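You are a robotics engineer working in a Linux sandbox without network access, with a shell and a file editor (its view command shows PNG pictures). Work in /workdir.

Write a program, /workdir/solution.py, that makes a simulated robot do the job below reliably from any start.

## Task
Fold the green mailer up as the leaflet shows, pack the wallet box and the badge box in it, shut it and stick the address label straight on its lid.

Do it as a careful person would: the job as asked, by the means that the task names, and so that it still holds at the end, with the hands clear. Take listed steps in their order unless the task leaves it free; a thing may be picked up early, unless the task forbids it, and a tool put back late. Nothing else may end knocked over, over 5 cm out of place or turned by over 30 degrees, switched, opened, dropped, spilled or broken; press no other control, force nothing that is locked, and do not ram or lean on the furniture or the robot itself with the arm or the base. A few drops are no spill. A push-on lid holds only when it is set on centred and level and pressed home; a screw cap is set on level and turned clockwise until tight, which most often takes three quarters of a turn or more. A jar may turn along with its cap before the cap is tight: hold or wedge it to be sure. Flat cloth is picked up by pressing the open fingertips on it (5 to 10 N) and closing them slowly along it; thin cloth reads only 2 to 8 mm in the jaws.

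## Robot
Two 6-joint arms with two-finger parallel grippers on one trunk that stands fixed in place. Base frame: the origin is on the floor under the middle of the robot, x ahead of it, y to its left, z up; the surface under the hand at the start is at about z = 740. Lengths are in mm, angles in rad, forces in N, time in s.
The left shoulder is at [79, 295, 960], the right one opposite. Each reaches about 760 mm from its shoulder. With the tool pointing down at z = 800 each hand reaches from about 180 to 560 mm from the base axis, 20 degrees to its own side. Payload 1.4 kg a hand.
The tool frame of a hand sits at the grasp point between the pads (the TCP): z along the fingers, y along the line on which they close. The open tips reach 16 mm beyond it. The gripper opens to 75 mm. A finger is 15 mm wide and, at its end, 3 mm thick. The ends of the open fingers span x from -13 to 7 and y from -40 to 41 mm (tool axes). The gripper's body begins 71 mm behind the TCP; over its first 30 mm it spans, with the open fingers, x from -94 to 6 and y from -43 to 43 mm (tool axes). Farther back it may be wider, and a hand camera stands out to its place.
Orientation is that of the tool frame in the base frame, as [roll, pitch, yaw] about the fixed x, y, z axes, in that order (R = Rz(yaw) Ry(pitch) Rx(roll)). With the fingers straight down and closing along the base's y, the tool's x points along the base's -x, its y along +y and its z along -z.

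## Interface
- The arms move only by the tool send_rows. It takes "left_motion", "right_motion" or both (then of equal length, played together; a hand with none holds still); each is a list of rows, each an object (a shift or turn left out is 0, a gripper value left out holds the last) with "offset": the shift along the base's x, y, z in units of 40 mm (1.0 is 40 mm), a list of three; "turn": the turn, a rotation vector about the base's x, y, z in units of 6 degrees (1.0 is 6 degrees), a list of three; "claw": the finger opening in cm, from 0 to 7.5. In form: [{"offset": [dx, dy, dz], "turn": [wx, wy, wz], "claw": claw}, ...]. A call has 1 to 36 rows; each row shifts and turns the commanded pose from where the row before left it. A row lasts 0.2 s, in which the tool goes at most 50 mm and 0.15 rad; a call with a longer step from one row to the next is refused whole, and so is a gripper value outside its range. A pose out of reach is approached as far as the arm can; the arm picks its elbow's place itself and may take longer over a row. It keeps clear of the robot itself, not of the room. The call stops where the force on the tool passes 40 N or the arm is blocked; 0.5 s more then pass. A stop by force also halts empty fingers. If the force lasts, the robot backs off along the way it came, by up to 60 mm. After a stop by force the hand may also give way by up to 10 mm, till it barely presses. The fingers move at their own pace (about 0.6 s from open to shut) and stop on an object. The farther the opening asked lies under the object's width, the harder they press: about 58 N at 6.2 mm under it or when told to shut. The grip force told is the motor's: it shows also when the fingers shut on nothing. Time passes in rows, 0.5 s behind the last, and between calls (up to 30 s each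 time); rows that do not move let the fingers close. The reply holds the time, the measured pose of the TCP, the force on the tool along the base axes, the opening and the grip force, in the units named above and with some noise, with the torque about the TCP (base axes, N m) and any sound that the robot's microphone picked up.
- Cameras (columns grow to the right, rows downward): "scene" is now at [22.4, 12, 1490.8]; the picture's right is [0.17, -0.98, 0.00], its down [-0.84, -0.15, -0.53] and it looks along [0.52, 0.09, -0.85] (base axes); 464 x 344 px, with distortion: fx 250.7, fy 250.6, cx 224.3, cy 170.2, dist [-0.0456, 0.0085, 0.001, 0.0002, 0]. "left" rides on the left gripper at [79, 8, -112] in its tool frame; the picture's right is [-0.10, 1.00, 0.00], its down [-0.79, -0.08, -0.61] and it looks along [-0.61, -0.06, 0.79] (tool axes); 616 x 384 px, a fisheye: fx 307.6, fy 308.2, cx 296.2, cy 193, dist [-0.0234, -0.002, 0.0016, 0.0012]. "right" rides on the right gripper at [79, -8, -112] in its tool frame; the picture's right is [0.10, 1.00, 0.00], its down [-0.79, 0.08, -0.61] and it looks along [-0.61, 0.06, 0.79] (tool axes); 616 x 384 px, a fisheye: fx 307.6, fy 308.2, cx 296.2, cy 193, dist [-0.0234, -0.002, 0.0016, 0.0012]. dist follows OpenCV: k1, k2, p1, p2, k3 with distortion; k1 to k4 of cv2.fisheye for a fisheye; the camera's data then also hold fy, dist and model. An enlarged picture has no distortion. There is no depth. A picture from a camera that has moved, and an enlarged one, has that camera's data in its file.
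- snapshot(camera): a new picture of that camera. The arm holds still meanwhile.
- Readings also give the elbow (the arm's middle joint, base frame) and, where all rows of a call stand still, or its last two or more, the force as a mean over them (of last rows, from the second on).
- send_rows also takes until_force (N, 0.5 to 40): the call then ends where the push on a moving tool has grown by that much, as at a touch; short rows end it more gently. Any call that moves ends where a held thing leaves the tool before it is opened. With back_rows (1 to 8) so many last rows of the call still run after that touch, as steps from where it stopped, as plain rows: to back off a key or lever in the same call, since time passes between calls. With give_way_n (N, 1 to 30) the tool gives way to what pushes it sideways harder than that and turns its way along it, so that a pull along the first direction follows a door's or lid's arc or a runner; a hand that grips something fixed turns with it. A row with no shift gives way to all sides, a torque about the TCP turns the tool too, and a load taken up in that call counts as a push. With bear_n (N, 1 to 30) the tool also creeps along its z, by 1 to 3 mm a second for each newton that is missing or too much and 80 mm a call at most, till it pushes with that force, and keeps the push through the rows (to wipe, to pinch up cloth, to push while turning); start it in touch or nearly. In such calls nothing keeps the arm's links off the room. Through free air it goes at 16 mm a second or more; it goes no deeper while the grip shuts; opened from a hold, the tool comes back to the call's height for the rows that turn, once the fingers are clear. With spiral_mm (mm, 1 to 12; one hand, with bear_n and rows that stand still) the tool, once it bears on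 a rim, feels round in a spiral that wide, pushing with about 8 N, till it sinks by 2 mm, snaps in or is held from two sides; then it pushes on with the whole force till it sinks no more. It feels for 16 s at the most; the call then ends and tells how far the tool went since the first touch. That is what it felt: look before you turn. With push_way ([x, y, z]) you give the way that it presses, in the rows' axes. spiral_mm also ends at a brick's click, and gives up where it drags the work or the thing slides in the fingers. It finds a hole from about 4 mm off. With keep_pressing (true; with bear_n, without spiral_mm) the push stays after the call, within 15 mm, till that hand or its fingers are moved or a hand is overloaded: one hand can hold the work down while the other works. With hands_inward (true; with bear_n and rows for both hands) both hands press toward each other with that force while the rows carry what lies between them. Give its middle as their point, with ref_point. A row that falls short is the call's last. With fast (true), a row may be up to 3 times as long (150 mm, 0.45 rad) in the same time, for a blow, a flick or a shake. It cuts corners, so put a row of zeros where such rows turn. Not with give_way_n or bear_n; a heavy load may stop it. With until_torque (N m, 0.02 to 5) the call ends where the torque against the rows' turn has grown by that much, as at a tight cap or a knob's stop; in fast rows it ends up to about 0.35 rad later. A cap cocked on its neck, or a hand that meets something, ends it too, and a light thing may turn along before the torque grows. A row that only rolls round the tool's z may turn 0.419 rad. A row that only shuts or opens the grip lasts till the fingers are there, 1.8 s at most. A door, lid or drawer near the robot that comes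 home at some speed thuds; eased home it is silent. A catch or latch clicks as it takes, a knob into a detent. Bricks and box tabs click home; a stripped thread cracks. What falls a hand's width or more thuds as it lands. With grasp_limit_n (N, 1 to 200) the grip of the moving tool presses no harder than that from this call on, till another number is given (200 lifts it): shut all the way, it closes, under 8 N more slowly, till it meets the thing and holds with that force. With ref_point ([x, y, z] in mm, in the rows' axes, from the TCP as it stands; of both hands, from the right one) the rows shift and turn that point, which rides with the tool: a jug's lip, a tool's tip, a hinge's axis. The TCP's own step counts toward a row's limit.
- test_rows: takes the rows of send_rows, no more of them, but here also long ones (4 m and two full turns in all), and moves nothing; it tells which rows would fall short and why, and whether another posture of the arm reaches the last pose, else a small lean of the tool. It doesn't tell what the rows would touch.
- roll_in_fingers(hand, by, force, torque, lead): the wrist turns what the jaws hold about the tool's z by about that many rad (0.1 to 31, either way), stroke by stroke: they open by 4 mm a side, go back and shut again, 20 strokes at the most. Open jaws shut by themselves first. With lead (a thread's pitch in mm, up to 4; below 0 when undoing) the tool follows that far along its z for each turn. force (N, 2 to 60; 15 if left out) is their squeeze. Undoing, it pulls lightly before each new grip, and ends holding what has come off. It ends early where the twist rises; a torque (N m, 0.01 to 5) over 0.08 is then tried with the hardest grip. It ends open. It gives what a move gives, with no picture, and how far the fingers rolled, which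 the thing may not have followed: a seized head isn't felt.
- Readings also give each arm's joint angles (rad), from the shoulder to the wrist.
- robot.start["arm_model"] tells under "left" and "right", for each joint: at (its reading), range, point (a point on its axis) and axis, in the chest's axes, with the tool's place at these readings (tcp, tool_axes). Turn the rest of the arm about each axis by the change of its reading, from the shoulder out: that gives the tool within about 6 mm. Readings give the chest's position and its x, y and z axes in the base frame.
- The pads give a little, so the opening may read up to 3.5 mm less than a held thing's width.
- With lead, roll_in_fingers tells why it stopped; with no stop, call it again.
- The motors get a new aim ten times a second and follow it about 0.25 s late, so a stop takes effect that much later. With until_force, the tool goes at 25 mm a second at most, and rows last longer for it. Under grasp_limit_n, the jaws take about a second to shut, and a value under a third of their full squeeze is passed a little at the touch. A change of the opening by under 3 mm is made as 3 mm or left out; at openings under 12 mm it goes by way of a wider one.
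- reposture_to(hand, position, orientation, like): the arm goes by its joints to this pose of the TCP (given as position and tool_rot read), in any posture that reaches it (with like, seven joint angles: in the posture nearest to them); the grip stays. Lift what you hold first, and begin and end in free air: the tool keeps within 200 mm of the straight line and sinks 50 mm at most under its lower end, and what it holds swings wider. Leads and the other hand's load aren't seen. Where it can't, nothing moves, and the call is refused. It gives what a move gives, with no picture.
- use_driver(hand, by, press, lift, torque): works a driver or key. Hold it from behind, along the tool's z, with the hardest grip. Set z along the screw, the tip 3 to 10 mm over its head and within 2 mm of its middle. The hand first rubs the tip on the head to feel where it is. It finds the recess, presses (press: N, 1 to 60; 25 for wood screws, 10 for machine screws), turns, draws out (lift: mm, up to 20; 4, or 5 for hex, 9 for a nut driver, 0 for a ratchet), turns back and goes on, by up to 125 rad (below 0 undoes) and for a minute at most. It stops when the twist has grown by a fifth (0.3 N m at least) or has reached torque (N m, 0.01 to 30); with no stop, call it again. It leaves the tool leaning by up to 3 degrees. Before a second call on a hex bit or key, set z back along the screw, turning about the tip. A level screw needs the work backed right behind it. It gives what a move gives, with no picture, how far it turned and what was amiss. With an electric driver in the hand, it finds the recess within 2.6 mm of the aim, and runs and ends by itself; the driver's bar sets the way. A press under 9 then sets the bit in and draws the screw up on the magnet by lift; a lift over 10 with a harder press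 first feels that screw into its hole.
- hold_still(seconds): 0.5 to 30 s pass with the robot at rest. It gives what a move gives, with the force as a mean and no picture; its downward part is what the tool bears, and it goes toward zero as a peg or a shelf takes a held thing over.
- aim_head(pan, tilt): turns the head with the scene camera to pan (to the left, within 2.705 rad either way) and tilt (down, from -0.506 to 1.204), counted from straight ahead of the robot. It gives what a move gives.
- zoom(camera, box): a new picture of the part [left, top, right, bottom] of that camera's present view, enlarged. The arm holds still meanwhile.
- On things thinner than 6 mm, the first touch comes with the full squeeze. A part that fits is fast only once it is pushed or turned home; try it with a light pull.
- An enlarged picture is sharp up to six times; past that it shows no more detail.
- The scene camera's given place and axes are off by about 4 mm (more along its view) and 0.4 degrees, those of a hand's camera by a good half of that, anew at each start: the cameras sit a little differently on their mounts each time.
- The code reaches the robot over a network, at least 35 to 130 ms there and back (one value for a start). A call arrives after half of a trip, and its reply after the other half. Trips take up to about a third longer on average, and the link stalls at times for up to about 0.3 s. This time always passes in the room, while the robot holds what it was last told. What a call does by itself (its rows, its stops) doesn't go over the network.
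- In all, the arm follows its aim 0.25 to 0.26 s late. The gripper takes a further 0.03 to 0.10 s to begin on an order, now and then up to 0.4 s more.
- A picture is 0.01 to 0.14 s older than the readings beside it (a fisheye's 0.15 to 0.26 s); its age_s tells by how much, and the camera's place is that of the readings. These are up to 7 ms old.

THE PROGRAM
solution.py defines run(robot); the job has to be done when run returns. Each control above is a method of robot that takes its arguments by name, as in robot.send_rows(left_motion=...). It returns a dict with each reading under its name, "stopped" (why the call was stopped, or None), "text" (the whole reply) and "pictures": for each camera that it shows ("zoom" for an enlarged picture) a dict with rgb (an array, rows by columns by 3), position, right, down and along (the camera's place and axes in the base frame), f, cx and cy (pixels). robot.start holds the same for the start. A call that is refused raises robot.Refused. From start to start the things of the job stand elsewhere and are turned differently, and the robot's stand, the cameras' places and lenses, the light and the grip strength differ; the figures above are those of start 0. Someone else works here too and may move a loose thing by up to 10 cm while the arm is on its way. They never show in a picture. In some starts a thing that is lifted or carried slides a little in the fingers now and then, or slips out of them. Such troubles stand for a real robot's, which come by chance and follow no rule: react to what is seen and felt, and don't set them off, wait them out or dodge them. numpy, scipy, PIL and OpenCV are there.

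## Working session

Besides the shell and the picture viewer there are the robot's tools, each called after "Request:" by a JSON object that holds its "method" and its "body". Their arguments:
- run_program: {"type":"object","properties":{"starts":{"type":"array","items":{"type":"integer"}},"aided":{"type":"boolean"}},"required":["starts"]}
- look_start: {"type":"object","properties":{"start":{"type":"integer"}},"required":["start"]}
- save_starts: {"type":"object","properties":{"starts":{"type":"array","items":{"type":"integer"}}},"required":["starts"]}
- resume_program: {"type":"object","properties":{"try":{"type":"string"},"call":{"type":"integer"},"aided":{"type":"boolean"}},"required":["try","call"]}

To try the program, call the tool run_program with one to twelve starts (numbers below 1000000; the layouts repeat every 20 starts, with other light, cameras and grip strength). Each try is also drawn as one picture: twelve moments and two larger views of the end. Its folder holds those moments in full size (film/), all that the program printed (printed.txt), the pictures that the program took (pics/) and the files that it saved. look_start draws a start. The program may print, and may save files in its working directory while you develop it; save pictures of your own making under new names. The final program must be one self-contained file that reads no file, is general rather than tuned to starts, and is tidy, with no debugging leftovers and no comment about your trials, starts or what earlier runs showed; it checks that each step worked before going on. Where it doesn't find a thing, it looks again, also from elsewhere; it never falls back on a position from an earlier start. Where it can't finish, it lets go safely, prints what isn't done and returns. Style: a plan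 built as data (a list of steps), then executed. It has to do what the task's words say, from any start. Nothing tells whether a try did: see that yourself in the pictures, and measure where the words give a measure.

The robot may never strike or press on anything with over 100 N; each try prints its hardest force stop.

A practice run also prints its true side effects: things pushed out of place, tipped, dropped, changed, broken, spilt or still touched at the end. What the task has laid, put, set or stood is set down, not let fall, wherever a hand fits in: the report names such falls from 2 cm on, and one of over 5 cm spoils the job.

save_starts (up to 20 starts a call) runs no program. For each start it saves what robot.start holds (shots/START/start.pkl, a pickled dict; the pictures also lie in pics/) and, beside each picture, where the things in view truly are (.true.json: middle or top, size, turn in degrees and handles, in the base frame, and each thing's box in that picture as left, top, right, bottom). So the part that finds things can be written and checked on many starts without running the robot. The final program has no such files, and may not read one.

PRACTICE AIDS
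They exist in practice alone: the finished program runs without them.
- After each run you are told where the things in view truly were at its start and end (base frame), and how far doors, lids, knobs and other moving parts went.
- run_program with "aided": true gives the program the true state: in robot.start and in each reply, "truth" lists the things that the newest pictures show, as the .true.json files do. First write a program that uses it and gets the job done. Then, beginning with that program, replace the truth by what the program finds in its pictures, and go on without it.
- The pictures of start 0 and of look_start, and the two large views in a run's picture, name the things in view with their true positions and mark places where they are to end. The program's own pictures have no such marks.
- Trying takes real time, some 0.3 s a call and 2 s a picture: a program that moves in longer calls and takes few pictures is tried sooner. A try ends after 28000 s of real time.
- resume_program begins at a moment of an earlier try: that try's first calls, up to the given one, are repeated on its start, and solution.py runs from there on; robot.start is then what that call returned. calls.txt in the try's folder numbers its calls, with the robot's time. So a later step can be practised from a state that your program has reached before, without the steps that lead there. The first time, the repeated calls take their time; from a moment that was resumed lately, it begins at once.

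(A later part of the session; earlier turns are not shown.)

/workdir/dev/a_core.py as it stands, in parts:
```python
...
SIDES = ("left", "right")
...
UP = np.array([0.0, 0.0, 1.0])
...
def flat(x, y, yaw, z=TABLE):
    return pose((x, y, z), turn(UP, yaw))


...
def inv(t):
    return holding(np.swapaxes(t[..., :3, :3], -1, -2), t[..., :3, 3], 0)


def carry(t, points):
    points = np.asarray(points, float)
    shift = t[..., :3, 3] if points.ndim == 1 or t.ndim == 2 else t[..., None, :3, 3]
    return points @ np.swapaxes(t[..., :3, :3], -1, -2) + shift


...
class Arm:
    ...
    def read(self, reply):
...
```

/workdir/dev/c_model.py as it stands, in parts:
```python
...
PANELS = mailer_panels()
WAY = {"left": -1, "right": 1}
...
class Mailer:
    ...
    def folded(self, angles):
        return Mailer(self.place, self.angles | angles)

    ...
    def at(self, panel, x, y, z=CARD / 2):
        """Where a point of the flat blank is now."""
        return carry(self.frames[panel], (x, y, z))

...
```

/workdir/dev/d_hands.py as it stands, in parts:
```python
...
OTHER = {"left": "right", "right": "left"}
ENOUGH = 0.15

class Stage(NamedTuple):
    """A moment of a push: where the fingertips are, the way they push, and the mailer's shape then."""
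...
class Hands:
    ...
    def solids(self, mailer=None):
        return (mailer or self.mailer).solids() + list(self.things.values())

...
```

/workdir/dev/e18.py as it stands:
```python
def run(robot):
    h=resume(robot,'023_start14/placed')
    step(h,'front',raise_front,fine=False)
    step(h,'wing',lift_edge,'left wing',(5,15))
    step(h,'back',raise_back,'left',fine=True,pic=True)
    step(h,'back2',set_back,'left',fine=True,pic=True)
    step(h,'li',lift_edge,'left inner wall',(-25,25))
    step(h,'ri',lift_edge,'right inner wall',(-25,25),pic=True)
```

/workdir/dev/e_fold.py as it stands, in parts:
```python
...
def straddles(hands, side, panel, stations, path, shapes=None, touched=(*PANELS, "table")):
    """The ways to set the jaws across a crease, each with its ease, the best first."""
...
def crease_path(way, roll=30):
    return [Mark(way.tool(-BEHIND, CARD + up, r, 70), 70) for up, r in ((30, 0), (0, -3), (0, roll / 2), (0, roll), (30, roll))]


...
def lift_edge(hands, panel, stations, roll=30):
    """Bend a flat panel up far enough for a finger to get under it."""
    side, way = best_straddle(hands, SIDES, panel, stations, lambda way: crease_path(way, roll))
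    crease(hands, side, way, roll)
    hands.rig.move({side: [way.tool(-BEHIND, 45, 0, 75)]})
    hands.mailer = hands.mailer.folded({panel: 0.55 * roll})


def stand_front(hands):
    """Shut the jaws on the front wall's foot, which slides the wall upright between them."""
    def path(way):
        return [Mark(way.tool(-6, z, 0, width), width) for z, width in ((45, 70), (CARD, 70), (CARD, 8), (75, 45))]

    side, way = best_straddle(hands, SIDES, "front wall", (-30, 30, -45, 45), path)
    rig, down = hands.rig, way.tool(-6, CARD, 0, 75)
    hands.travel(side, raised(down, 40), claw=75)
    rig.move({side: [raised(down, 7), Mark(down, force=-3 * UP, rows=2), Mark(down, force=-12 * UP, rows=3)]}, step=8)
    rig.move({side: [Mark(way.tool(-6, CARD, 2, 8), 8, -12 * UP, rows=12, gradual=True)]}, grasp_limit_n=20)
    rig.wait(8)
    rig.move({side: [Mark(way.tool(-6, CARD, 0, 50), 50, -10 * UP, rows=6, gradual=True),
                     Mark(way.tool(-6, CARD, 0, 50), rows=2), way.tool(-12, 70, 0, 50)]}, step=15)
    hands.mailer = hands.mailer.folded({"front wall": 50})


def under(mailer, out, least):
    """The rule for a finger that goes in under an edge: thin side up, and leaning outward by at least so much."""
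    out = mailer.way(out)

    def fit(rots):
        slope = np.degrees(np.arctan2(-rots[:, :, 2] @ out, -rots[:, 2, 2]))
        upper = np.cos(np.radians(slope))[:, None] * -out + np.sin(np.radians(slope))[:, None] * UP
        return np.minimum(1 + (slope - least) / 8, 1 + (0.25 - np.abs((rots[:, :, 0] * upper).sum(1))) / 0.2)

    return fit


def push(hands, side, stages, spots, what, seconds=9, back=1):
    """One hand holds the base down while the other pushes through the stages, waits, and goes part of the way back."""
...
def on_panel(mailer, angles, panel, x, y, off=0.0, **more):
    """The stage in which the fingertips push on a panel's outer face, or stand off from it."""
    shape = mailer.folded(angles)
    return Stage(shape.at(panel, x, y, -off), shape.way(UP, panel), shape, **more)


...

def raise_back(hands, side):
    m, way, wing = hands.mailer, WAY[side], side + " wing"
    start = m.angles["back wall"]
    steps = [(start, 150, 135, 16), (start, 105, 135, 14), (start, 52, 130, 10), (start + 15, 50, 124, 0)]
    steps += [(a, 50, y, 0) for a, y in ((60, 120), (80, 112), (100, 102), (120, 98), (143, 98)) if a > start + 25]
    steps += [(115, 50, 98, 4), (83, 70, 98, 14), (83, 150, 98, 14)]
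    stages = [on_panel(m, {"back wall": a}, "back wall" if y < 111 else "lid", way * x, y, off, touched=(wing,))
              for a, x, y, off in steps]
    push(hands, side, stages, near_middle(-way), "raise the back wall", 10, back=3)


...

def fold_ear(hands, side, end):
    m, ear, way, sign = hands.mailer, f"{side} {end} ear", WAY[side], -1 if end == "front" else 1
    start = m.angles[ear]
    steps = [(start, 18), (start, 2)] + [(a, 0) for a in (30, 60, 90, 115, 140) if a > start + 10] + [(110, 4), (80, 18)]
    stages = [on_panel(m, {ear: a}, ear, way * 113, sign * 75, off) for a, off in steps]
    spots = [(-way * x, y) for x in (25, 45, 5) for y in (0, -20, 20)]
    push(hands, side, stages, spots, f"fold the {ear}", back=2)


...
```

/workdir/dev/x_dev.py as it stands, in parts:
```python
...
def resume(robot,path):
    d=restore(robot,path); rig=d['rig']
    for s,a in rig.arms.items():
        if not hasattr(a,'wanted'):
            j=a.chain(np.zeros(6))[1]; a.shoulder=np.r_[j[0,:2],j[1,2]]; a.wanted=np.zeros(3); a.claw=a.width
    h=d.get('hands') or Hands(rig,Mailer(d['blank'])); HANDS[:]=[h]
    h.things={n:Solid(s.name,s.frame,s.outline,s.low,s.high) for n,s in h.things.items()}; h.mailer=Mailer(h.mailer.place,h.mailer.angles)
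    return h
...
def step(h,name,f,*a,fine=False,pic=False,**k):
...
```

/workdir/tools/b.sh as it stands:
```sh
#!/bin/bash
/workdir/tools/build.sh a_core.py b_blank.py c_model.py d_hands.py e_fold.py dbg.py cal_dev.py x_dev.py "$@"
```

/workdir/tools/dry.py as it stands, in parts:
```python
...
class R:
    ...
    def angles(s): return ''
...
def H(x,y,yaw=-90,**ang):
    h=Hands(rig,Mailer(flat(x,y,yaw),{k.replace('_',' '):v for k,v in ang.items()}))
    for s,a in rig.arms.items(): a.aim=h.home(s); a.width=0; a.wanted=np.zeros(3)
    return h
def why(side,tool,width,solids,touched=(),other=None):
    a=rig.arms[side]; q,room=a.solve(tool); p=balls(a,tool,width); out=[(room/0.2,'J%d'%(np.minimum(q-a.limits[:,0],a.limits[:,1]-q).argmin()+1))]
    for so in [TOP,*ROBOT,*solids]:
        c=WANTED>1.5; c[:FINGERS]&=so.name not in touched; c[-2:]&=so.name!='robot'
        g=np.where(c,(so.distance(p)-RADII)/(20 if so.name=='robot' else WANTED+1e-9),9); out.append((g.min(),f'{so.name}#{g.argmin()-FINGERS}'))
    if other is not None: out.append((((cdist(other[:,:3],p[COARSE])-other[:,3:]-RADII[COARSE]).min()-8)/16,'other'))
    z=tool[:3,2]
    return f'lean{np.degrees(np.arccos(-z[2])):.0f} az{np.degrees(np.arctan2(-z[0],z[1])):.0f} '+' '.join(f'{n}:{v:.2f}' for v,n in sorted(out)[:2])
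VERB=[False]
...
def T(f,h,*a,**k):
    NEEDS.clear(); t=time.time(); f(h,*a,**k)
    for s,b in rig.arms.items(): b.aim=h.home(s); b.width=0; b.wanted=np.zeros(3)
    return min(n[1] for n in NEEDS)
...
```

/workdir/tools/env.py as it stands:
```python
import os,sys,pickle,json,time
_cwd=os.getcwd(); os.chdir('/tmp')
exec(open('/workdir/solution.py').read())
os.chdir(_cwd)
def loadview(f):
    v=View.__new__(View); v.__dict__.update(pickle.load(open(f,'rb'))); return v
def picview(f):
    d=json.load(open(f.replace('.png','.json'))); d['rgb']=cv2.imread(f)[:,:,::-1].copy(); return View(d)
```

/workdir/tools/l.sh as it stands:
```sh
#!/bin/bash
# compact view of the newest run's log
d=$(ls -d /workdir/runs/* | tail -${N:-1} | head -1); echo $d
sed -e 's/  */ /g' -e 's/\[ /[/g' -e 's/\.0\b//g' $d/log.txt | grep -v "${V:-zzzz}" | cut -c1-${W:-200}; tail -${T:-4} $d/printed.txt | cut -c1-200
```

```bash
cd /workdir && cat > /tmp/d1.py <<'E'
VERB[0]=True
h=H(340,25,back_wall=28,lid=7,left_wing=32); print(T(raise_back,h,'left'))
h=H(380,25,back_wall=83,lid=7,left_wing=32,front_wall=50); print(T(raise_front,h,'left'))
for x,lid,roll in ((380,7,30),(380,7,20),(380,0,20),(330,7,20)):
  h=H(x,25,back_wall=83,lid=lid)
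  for side in SIDES:
    _,s,_,w=straddles(h,side,'front wall',(-30,30,-45,45,-60,60),lambda w:crease_path(w,roll))[0]
    print(x,lid,roll,side,round(s,2),carry(inv(h.mailer.place),w.foot).round(),why(side,crease_path(w,roll)[3].tool,70,h.solids(),(*PANELS,'table')))
E
time python3 tools/dry.py "$(cat /tmp/d1.py)" | awk '!s[$0]++'
```

```text
   0 lean70 az180 table#2:1.46 J5:1.62 fit None
   1 lean70 az180 J5:1.57 table#2:1.59 fit None
   2 lean80 az174 table#2:0.12 left wing#0:0.35 fit None
   3 lean80 az174 lid#-17:-0.31 J5:0.70 fit None
   4 lean70 az167 lid#-14:0.21 J5:1.62 fit None
   5 lean60 az159 lid#-43:1.24 back wall#-29:2.01 fit None
   6 lean60 az159 back wall#-33:1.69 left back ear#-29:1.74 fit None
   7 lean50 az168 back wall#-33:1.86 left back ear#-29:1.86 fit None
   8 lean50 az168 left back ear#-29:2.14 back wall#-33:2.25 fit None
   9 lean50 az168 left back ear#-29:2.17 back wall#-33:2.27 fit None
   10 lean50 az168 left back ear#-29:2.42 back wall#-6:2.85 fit None
   11 lean50 az168 J4:2.65 table#8:4.27 fit None
   hold -0.34 [ 10. -10.   3.] lean0 az-0 lid#10:-2.69 flap#10:-2.47
   hold -0.33 [ 10. -10.   4.] lean10 az-126 lid#9:-2.56 flap#11:-2.49
   5 lean60 az159 other:1.06 lid#-43:1.24 fit None
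   6 lean60 az159 other:1.45 back wall#-33:1.69 fit None
   7 lean60 az159 other:1.64 left back ear#-29:1.91 fit None
   8 lean50 az168 other:1.58 left back ear#-29:2.14 fit None
   9 lean50 az168 other:1.30 left back ear#-29:2.17 fit None
   10 lean50 az168 left back ear#-29:2.42 other:2.69 fit None
-0.33
   0 lean30 az-30 front wall#-33:1.06 robot#11:1.23 fit None
   1 lean50 az-35 robot#11:0.28 front wall#-40:0.31 fit None
   2 lean50 az-35 front wall#-40:0.57 robot#11:1.05 fit None
   3 lean50 az-35 J4:1.28 front wall#5:1.48 fit None
   4 lean30 az-30 front wall#-36:2.02 J4:2.41 fit None
   5 lean30 az-30 front wall#-44:1.68 J4:2.49 fit None
   6 lean30 az-30 J4:2.39 front wall#-36:2.42 fit None
   7 lean30 az-30 robot#11:2.24 J4:2.49 fit None
   hold 1.0 [113.  15.   6.] lean30 az18 right outer wall#-44:1.00 right outer wall#-44:1.00
0.28
380 7 30 left 0.5 [-60. -52.   0.] lean41 az139 J6:1.03 left wing#16:1.47
380 7 30 right -0.19 [ 60. -52.   0.] lean56 az23 right wing#16:-0.19 right inner wall#15:1.94
380 7 20 left 1.11 [ 45. -52.   0.] lean20 az90 right wing#16:1.24 J4:1.51
380 7 20 right 1.35 [-60. -52.   0.] lean22 az63 lid#16:1.44 J4:1.60
380 0 20 left 1.34 [ 30. -52.   0.] lean20 az90 right wing#16:1.45 J4:1.74
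380 0 20 right 1.11 [-30. -52.   0.] lean22 az63 flap#16:1.11 lid#16:1.21
330 7 20 left 1.21 [ 30. -52.   0.] lean20 az90 right wing#16:1.21 lid#16:1.71
330 7 20 right 1.38 [-30. -52.   0.] lean20 az90 left wing#16:1.41 J4:1.78
real	0m5.174s
user	0m6.629s
sys	0m1.168s
```

```bash
cd /workdir && python3 - <<'E'
p='dev/e_fold.py'; s=open(p).read()
a=s.index('def stand_front'); b=s.index('def under')
s=s[:a]+s[b:]
a=s.index('def raise_back'); b=s.index('def fold_ear')
s=s[:a]+'''def on_side_wall(way):
    return [(way * x, y) for x, y in ((118, -15), (130, -15), (130, 15), (138, -30))]


def raise_back(hands, side):
    m, way, wing = hands.mailer, WAY[side], side + " wing"
    start = m.angles["back wall"]
    steps = [(start, 150, 138, 20), (start, 105, 138, 18), (start, 52, 136, 14), (start + 12, 50, 130, 5)]
    steps += [(a, 50, y, off) for a, y, off in ((60, 122, 2), (80, 112, 0), (100, 102, 0), (120, 98, 0), (143, 98, 0))
              if a > start + 22]
    steps += [(115, 50, 98, 4), (83, 70, 98, 14), (83, 150, 98, 14)]
    stages = [on_panel(m, {"back wall": a}, "back wall" if y < 111 else "lid", way * x, y, off, touched=(wing, "lid"))
              for a, x, y, off in steps]
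    push(hands, side, stages, on_side_wall(-way), "raise the back wall", 10, back=3)


def raise_front(hands, side):
    m, way, wall = hands.mailer, WAY[side], "front wall"
    start, more = m.angles[wall], {"touched": (wall,)}
    if start < 35:
        more["fit"] = under(m, (0, -1, 0), 42)
        stages = [Stage(m.at("base", way * 35, y, z), UP * 0, m, **more) for y, z in ((-128, 14), (-114, 6), (-97, 5))]
    else:
        stages = [on_panel(m, {}, wall, way * 35, -97, off, **more) for off in (18, 4)]
    stages += [on_panel(m, {wall: a}, wall, way * 35, -97, touched=(wall,) * (a < 60))
               for a in (25, 45, 70, 95, 120, 143) if a > start + 5]
    stages += [on_panel(m, {wall: a}, wall, way * 35, -97, off) for a, off in ((115, 4), (83, 16))]
    spots = [(-way * x, y) for x, y in ((20, 15), (35, 15), (50, 15), (65, 15), (65, 28))]
    push(hands, side, stages, spots, "raise the front wall", 10, back=2)


'''+s[b:]
s=s.replace("hands.mailer.folded({panel: 0.55 * roll})","hands.mailer.folded({panel: 0.5 * roll})")
open(p,'w').write(s)
E
tools/b.sh e18.py; cat > /tmp/d1.py <<'E'
for x,y in ((290,0),(364,25),(400,25)):
    h=H(x,y,back_wall=28,lid=7,left_wing=32); print(x,y,T(raise_back,h,'left'))
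for x,y in ((400,25),(420,25),(440,25),(460,25),(440,100)):
    h=H(x,y,back_wall=83,lid=7,left_wing=32,front_wall=16); print(x,y,T(raise_front,h,'left'),end=' ')
    h=H(x,y,back_wall=83,lid=7,left_wing=32,front_wall=16); print(T(raise_front,h,'right'),[T(lift_edge,h,'front wall',(-30,30,-45,45,-60,60),r) for r in (22,30)])
VERB[0]=True
h=H(440,25,back_wall=83,lid=7,left_wing=32,front_wall=16); print(x,y,T(raise_front,h,'left'))
E
time python3 tools/dry.py "$(cat /tmp/d1.py)" | awk '!s[$0]++'
```

```text
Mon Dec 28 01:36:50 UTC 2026
290 0 0.34
364 25 0.13
400 25 0.21
400 25 -0.05 -0.05 [0.8, 0.64]
420 25 0.3 0.3 [0.7, 0.76]
440 25 0.56 0.56 [0.58, 0.86]
460 25 0.56 0.56 [0.56, 0.96]
440 100 0.56 0.37 [0.56, 1.5]
   0 lean40 az-81 robot#11:0.62 table#-13:3.33 fit [0.7]
   1 lean50 az-67 robot#11:0.87 table#6:0.88 fit [1.7]
   2 lean50 az-67 table#6:0.79 robot#17:1.61 fit [1.7]
   3 lean50 az-67 table#6:1.79 robot#11:1.85 fit None
   4 lean50 az-67 robot#11:2.24 front wall#7:2.45 fit None
   5 lean50 az-82 front wall#-43:1.56 robot#11:1.78 fit None
   6 lean50 az-82 front wall#-44:2.13 robot#17:2.66 fit None
   7 lean50 az-82 front wall#-44:2.16 robot#17:3.22 fit None
   8 lean50 az-82 front wall#-21:1.98 table#6:2.63 fit None
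   9 lean50 az-82 robot#17:3.04 front wall#-36:3.18 fit None
   10 lean50 az-82 robot#11:1.51 J5:3.67 fit None
   hold 0.46 [65. 28.  6.] lean30 az-30 right wing#2:0.46 right wing#2:0.46
   hold 0.56 [65. 28.  5.] lean20 az-54 front wall#-36:0.56 front wall#2:0.67
   6 lean50 az-98 robot#17:1.41 other:1.72 fit None
   7 lean50 az-113 robot#17:1.34 other:1.54 fit None
   8 lean50 az-113 other:1.17 J6:1.45 fit None
   9 lean40 az-118 other:1.45 J6:1.78 fit None
   10 lean40 az-118 robot#11:1.73 J6:2.20 fit None
440 100 0.56
real	0m23.372s
user	0m33.009s
sys	0m3.991s
```

```bash
cd /workdir && python3 tools/dry.py "
VERB[0]=True
h=H(364,25,back_wall=28,lid=7,left_wing=32); print(T(raise_back,h,'left'))" | awk '!s[$0]++' | head -16; sed -i 's/^ENOUGH = 0.15/ENOUGH = 0.05/' dev/d_hands.py; cat > dev/e18.py <<'E'
def run(robot):
    h=resume(robot,'023_start14/placed')
    step(h,'wing',lift_edge,'left wing',(-2,5),40)
    step(h,'lid',lift_lid,'left',fine=True,pic=True)
    step(h,'back',raise_back,'left',fine=True,pic=True)
    step(h,'drag',drag,flat(440,25,-90))
    for i in range(3):
        if h.mailer.angles['front wall']<15: step(h,f'f{i}',lift_edge,'front wall',(-30,30,-45,45,-60,60),28)
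    step(h,'front',raise_front,'left',fine=True,pic=True)
E
tools/b.sh e18.py
```

```text
   0 lean70 az180 table#2:1.33 J5:1.62 fit None
   1 lean70 az180 table#2:1.46 J5:1.57 fit None
   2 lean80 az174 table#2:0.13 left wing#0:0.55 fit None
   3 lean80 az174 table#8:0.66 J5:0.70 fit None
   4 lean70 az167 J5:1.63 left wing#0:1.84 fit None
   5 lean50 az168 left wing#0:1.63 lid#0:1.68 fit None
   6 lean50 az168 back wall#-43:1.19 left back ear#-33:1.67 fit None
   7 lean50 az168 back wall#-33:1.86 left back ear#-29:1.86 fit None
   8 lean50 az168 left back ear#-29:2.14 back wall#-33:2.25 fit None
   9 lean50 az168 left back ear#-29:2.17 back wall#-33:2.27 fit None
   10 lean50 az168 left back ear#-29:2.42 back wall#-6:2.85 fit None
   11 lean50 az168 J4:2.19 table#8:4.27 fit None
   hold 1.23 [118. -15.   6.] lean30 az-30 flap#15:1.23 right outer wall#-21:1.26
0.13
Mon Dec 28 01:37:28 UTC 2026
```

Request:
{"method": "resume_program", "body": {"try": "023_start14", "call": 53, "aided": true}}

```text
start 14: the program ran to its end; ended at 342 s after 83 calls; force stops 0; side effects: none; picture: runs/032_start14/film.png
truly, at the start (base frame, mm): green mailer middle [406.0, 57.0, 741.0], turned -88.0 degrees; wallet box middle [450.0, 349.0, 749.0], turned -94.0 degrees; green mailer inside top [410.0, 58.0, 743.0], turned -88.0 degrees; badge box middle [563.0, 351.0, 748.0], turned -160.0 degrees; address label middle [511.0, -311.0, 815.0], turned -75.0 degrees; green mailer right front ear middle [331.0, -48.0, 741.0], turned to -0.0 degrees (shut 90.0, open 0.0); green mailer front wall middle [326.0, 54.0, 741.0], turned to 0.0 degrees (shut 90.0, open 0.0); green mailer right outer wall middle [410.0, -56.0, 741.0], turned to -0.0 degrees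 (shut 90.0, open 0.0); green mailer right wall top middle [412.0, -88.0, 741.0], turned to -0.0 degrees (shut 90.0, open 0.0); green mailer right inner wall middle [413.0, -120.0, 741.0], turned to -0.0 degrees (shut 90.0, open 0.0); green mailer right back ear middle [490.0, -42.0, 741.0], turned to 0.0 degrees (shut 90.0, open 0.0); green mailer left front ear middle [323.0, 157.0, 741.0], turned to -0.0 degrees (shut 90.0, open 0.0); green mailer back wall middle [487.0, 60.0, 741.0], turned to -0.0 degrees (shut 90.0, open 0.0); green mailer left outer wall middle [402.0, 170.0, 741.0], turned to -0.0 degrees (shut 90.0, open 0.0); green mailer left wall top middle [401.0, 203.0, 741.0], turned to -0.0 degrees (shut 90.0, open 0.0); green mailer right lid wing middle [570.0, -30.0, 741.0], turned to 0.0 degrees (shut 90.0, open 0.0)
truly, at the end (base frame, mm): green mailer middle [440.0, 31.0, 742.0], turned -89.0 degrees; wallet box middle [450.0, 349.0, 749.0], turned -94.0 degrees; green mailer inside top [444.0, 31.0, 743.0], turned -89.0 degrees; badge box middle [563.0, 351.0, 748.0], turned -160.0 degrees; address label middle [511.0, -311.0, 815.0], turned -75.0 degrees; label feeder middle [550.0, -301.0, 777.0], turned -75.0 degrees; green mailer left inner wall middle [437.0, 209.0, 742.0], turned to -0.0 degrees (shut 90.0, open 0.0); green mailer left front ear middle [382.0, 133.0, 769.0], turned to -0.9 degrees (shut 90.0, open 0.0); green mailer left wall top middle [437.0, 177.0, 742.0], turned to 0.1 degrees (shut 90.0, open 0.0); green mailer right inner wall middle [442.0, -147.0, 742.0], turned to -0.0 degrees (shut 90.0, open 0.0); green mailer left outer wall middle [438.0, 144.0, 742.0], turned to -0.0 degrees (shut 90.0, open 0.0); green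 mailer right wall top middle [442.0, -115.0, 742.0], turned to 0.1 degrees (shut 90.0, open 0.0); green mailer right front ear middle [385.0, -72.0, 769.0], turned to -0.9 degrees (shut 90.0, open 0.0); green mailer right outer wall middle [441.0, -82.0, 742.0], turned to 0.0 degrees (shut 90.0, open 0.0); green mailer left back ear middle [518.0, 135.0, 742.0], turned to 0.1 degrees (shut 90.0, open 0.0); green mailer front wall middle [384.0, 30.0, 770.0], turned to 81.4 degrees (shut 90.0, open 0.0)
truly, parts that move: green mailer right front ear turns from 90 (shut) to 0 (open) degrees: -0 at the start, -5.5 to -0 on the way, -0.9 at the end; green mailer front wall turns from 90 (shut) to 0 (open) degrees: 0 at the start, 0 to 137.4 on the way, 81.4 at the end; green mailer right outer wall turns from 90 (shut) to 0 (open) degrees: -0 at the start, -0 to 0.2 on the way, 0 at the end; green mailer right wall top turns from 90 (shut) to 0 (open) degrees: -0 at the start, -0 to 0.1 on the way, 0.1 at the end; green mailer right inner wall turns from 90 (shut) to 0 (open) degrees: -0 at the start, -0 to -0 on the way, -0 at the end; green mailer right back ear turns from 90 (shut) to 0 (open) degrees: 0 at the start, 0 to 0 on the way, 0 at the end; green mailer left front ear turns from 90 (shut) to 0 (open) degrees: -0 at the start, -5.5 to -0 on the way, -0.9 at the end; green mailer back wall turns from 90 (shut) to 0 (open) degrees: -0 at the start, -0.1 to -0 on the way, 0 at the end
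```

```bash
cd /workdir && V='settl' tools/l.sh
```

```text
/workdir/runs/032_start14
== wing
 need get under the left wing 1.5 cpu 0.4
55 creas l -99,157,15 m-1,1,-1 f0,0,-1 w75 M=[364,25,742]-89 t0
56 creas l -100,150,2 m0,8,5 f1,1,-21 w74 
57 creas l -92,148,1 m1,10,5 f1,0,-19 w54 M=[364,27,742]-89
58 creas l -94,149,1 m3,9,4 f2,0,-18 w57 
59 creas l -64,150,3 m-20,8,20 f0,-1,-15 w0 M=[364,28,742]-89
61 creas l -102,156,8 m2,2,5 f0,-1,2 w75 M=[365,28,742]-89
62 lift_ l -103,158,45 m3,0,3 f0,0,1 w75 
TRUE M=[365, 28, 742] -89 t0
saved wing at call 64
== lid
 need lift the lid 0.99 cpu 2.4
68 push l -123,157,5 m1,-1,1 f1,0,0 w0 M=[365,28,741]-89
69 push l -102,156,6 m0,0,0 f0,0,0 w0 
70 push l -101,155,11 m-1,-1,0 f-1,0,1 w0 
71 push l -98,148,35 m-3,1,-2 f0,0,0 w0 
72 push l -100,135,56 m-1,3,1 f0,0,0 w0 
73 push l -101,118,74 m-1,3,2 f0,0,0 w0 
74 push l -98,96,93 m-3,3,-3 f0,0,0 w0 
76 push l -102,144,49 m0,0,-1 f0,0,0 w0 
77 push l -151,138,50 m0,1,4 f-1,-1,1 w0 
TRUE M=[365, 28, 742] -89 t0
saved lid at call 82
== back
 need raise the back wall -0.57 cpu 4.5
TROUBLE there is no room to raise the back wall
TRUE M=[365, 28, 742] -89 t0
saved back at call 84
== drag
 need slide the mailer 1.5 cpu 4.7
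 need slide the mailer 1.5 cpu 5
87 trave r 116,-32,21 m-1,7,7 f0,0,0 w0 M=[365,28,742]-89
89 drag l -115,54,1 m0,-3,2 f0,2,-6 w0 M=[435,31,741]-89
89 drag r 113,54,1 m2,-6,2 f0,3,-6 w0 
TRUE M=[435, 31, 742] -89 t0
saved drag at call 94
== f0
 need get under the front wall 1.5 cpu 5.6
96 creas l -31,-79,14 m1,-1,-1 f0,0,-1 w75 M=[435,31,742]-89
97 creas l -34,-84,3 m4,4,2 f0,2,-20 w74 M=[435,31,741]-89
98 creas l -35,-81,3 m5,5,2 f-1,2,-17 w60 FW=1 M=[435,31,742]-89
99 creas l -35,-80,2 m5,4,2 f0,2,-15 w60 FW=0 M=[436,31,742]-89
100 creas l -34,-67,12 m4,-2,7 f0,2,-16 w42 FW=5 M=[438,31,742]-89
102 creas l -32,-80,10 m2,0,2 f0,0,0 w75 
103 lift_ l -31,-80,47 m1,0,0 f0,0,1 w75 
TRUE M=[438, 31, 742] -89 t0
saved f0 at call 105
== f1
 need get under the front wall 1.5 cpu 6
107 creas l -32,-80,15 m2,0,-1 f0,0,-1 w75 
108 creas l -35,-84,3 m5,4,2 f1,2,-20 w74 M=[438,31,741]-89
109 creas l -36,-79,2 m6,3,3 f0,1,-17 w63 FW=6 M=[438,31,742]-89
110 creas l -35,-78,2 m5,2,2 f0,2,-15 w63 M=[439,31,742]-89
111 creas l -34,-71,17 m4,1,3 f1,2,-17 w59 FW=39 M=[439,31,741]-89
113 creas l -31,-80,10 m1,0,2 f0,0,1 w75 FW=18 M=[439,31,742]-89
114 lift_ l -30,-79,46 m0,-1,1 f0,0,1 w75 
TRUE M=[439, 31, 742] -89 t0
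saved f1 at call 116
== front
 need raise the front wall 0.57 cpu 7.5
120 push l -35,-113,6 m0,-1,0 f0,-1,1 w0 M=[439,31,741]-89
121 push l -35,-102,3 m0,5,2 f0,2,-1 w0 FW=20
122 push l -35,-97,13 m0,3,4 f0,0,1 w0 FW=30
123 push l -35,-91,22 m0,4,9 f0,0,2 w0 FW=41
124 push l -34,-81,30 m-1,9,13 f0,3,1 w0 FW=52
125 push l -35,-61,36 m0,11,11 f0,5,-1 w0 FW=81
126 push l -36,-39,36 m1,8,6 f0,4,-2 w0 FW=114
127 push l -37,-26,28 m2,9,3 f0,6,-3 w0 FW=136 LFE=-2 M=[440,31,741]-89 RFE=-2
129 push l -39,-40,45 m4,2,0 f0,-1,1 w0 FW=107 LFE=-0 RFE=-0
130 push l -36,-76,46 m1,-1,-2 f0,-1,1 w0 FW=81
TRUE FW=81.4 LFE=-0.9 RFE=-0.9 M=[440, 31, 742] -89 t0
saved front at call 136
```

```bash
cd /workdir && ls dev tools && wc -l dev/*.py
```

```text
dev:
a_core.py
a_core_v1.py
b_blank.py
c_model.py
cal_dev.py
d_hands.py
dbg.py
e1.py
e10.py
e11.py
e12.py
e13.py
e14.py
e15.py
e16.py
e17.py
e18.py
e19.py
e2.py
e3.py
e4.py
e5.py
e6.py
e7.py
e8.py
e9.py
e_fold.py
kin0.py
lib0.py
x_dev.py
x_help.py

tools:
b.sh
build.sh
calfit.py
calgls.py
calmodel.py
dry.py
env.py
fric.py
geom.py
l.sh
mont.py
rect.py
t3.py
   413 dev/a_core.py
   378 dev/a_core_v1.py
   155 dev/b_blank.py
   187 dev/c_model.py
    42 dev/cal_dev.py
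   119 dev/d_hands.py
    51 dev/dbg.py
    24 dev/e1.py
    33 dev/e10.py
    37 dev/e11.py
    14 dev/e12.py
    40 dev/e13.py
    29 dev/e14.py
     7 dev/e15.py
     8 dev/e16.py
    25 dev/e17.py
     9 dev/e18.py
    20 dev/e19.py
    34 dev/e2.py
    27 dev/e3.py
    51 dev/e4.py
    30 dev/e5.py
    36 dev/e6.py
    34 dev/e7.py
    25 dev/e8.py
    24 dev/e9.py
   251 dev/e_fold.py
    29 dev/kin0.py
    55 dev/lib0.py
    57 dev/x_dev.py
    27 dev/x_help.py
  2271 total
```

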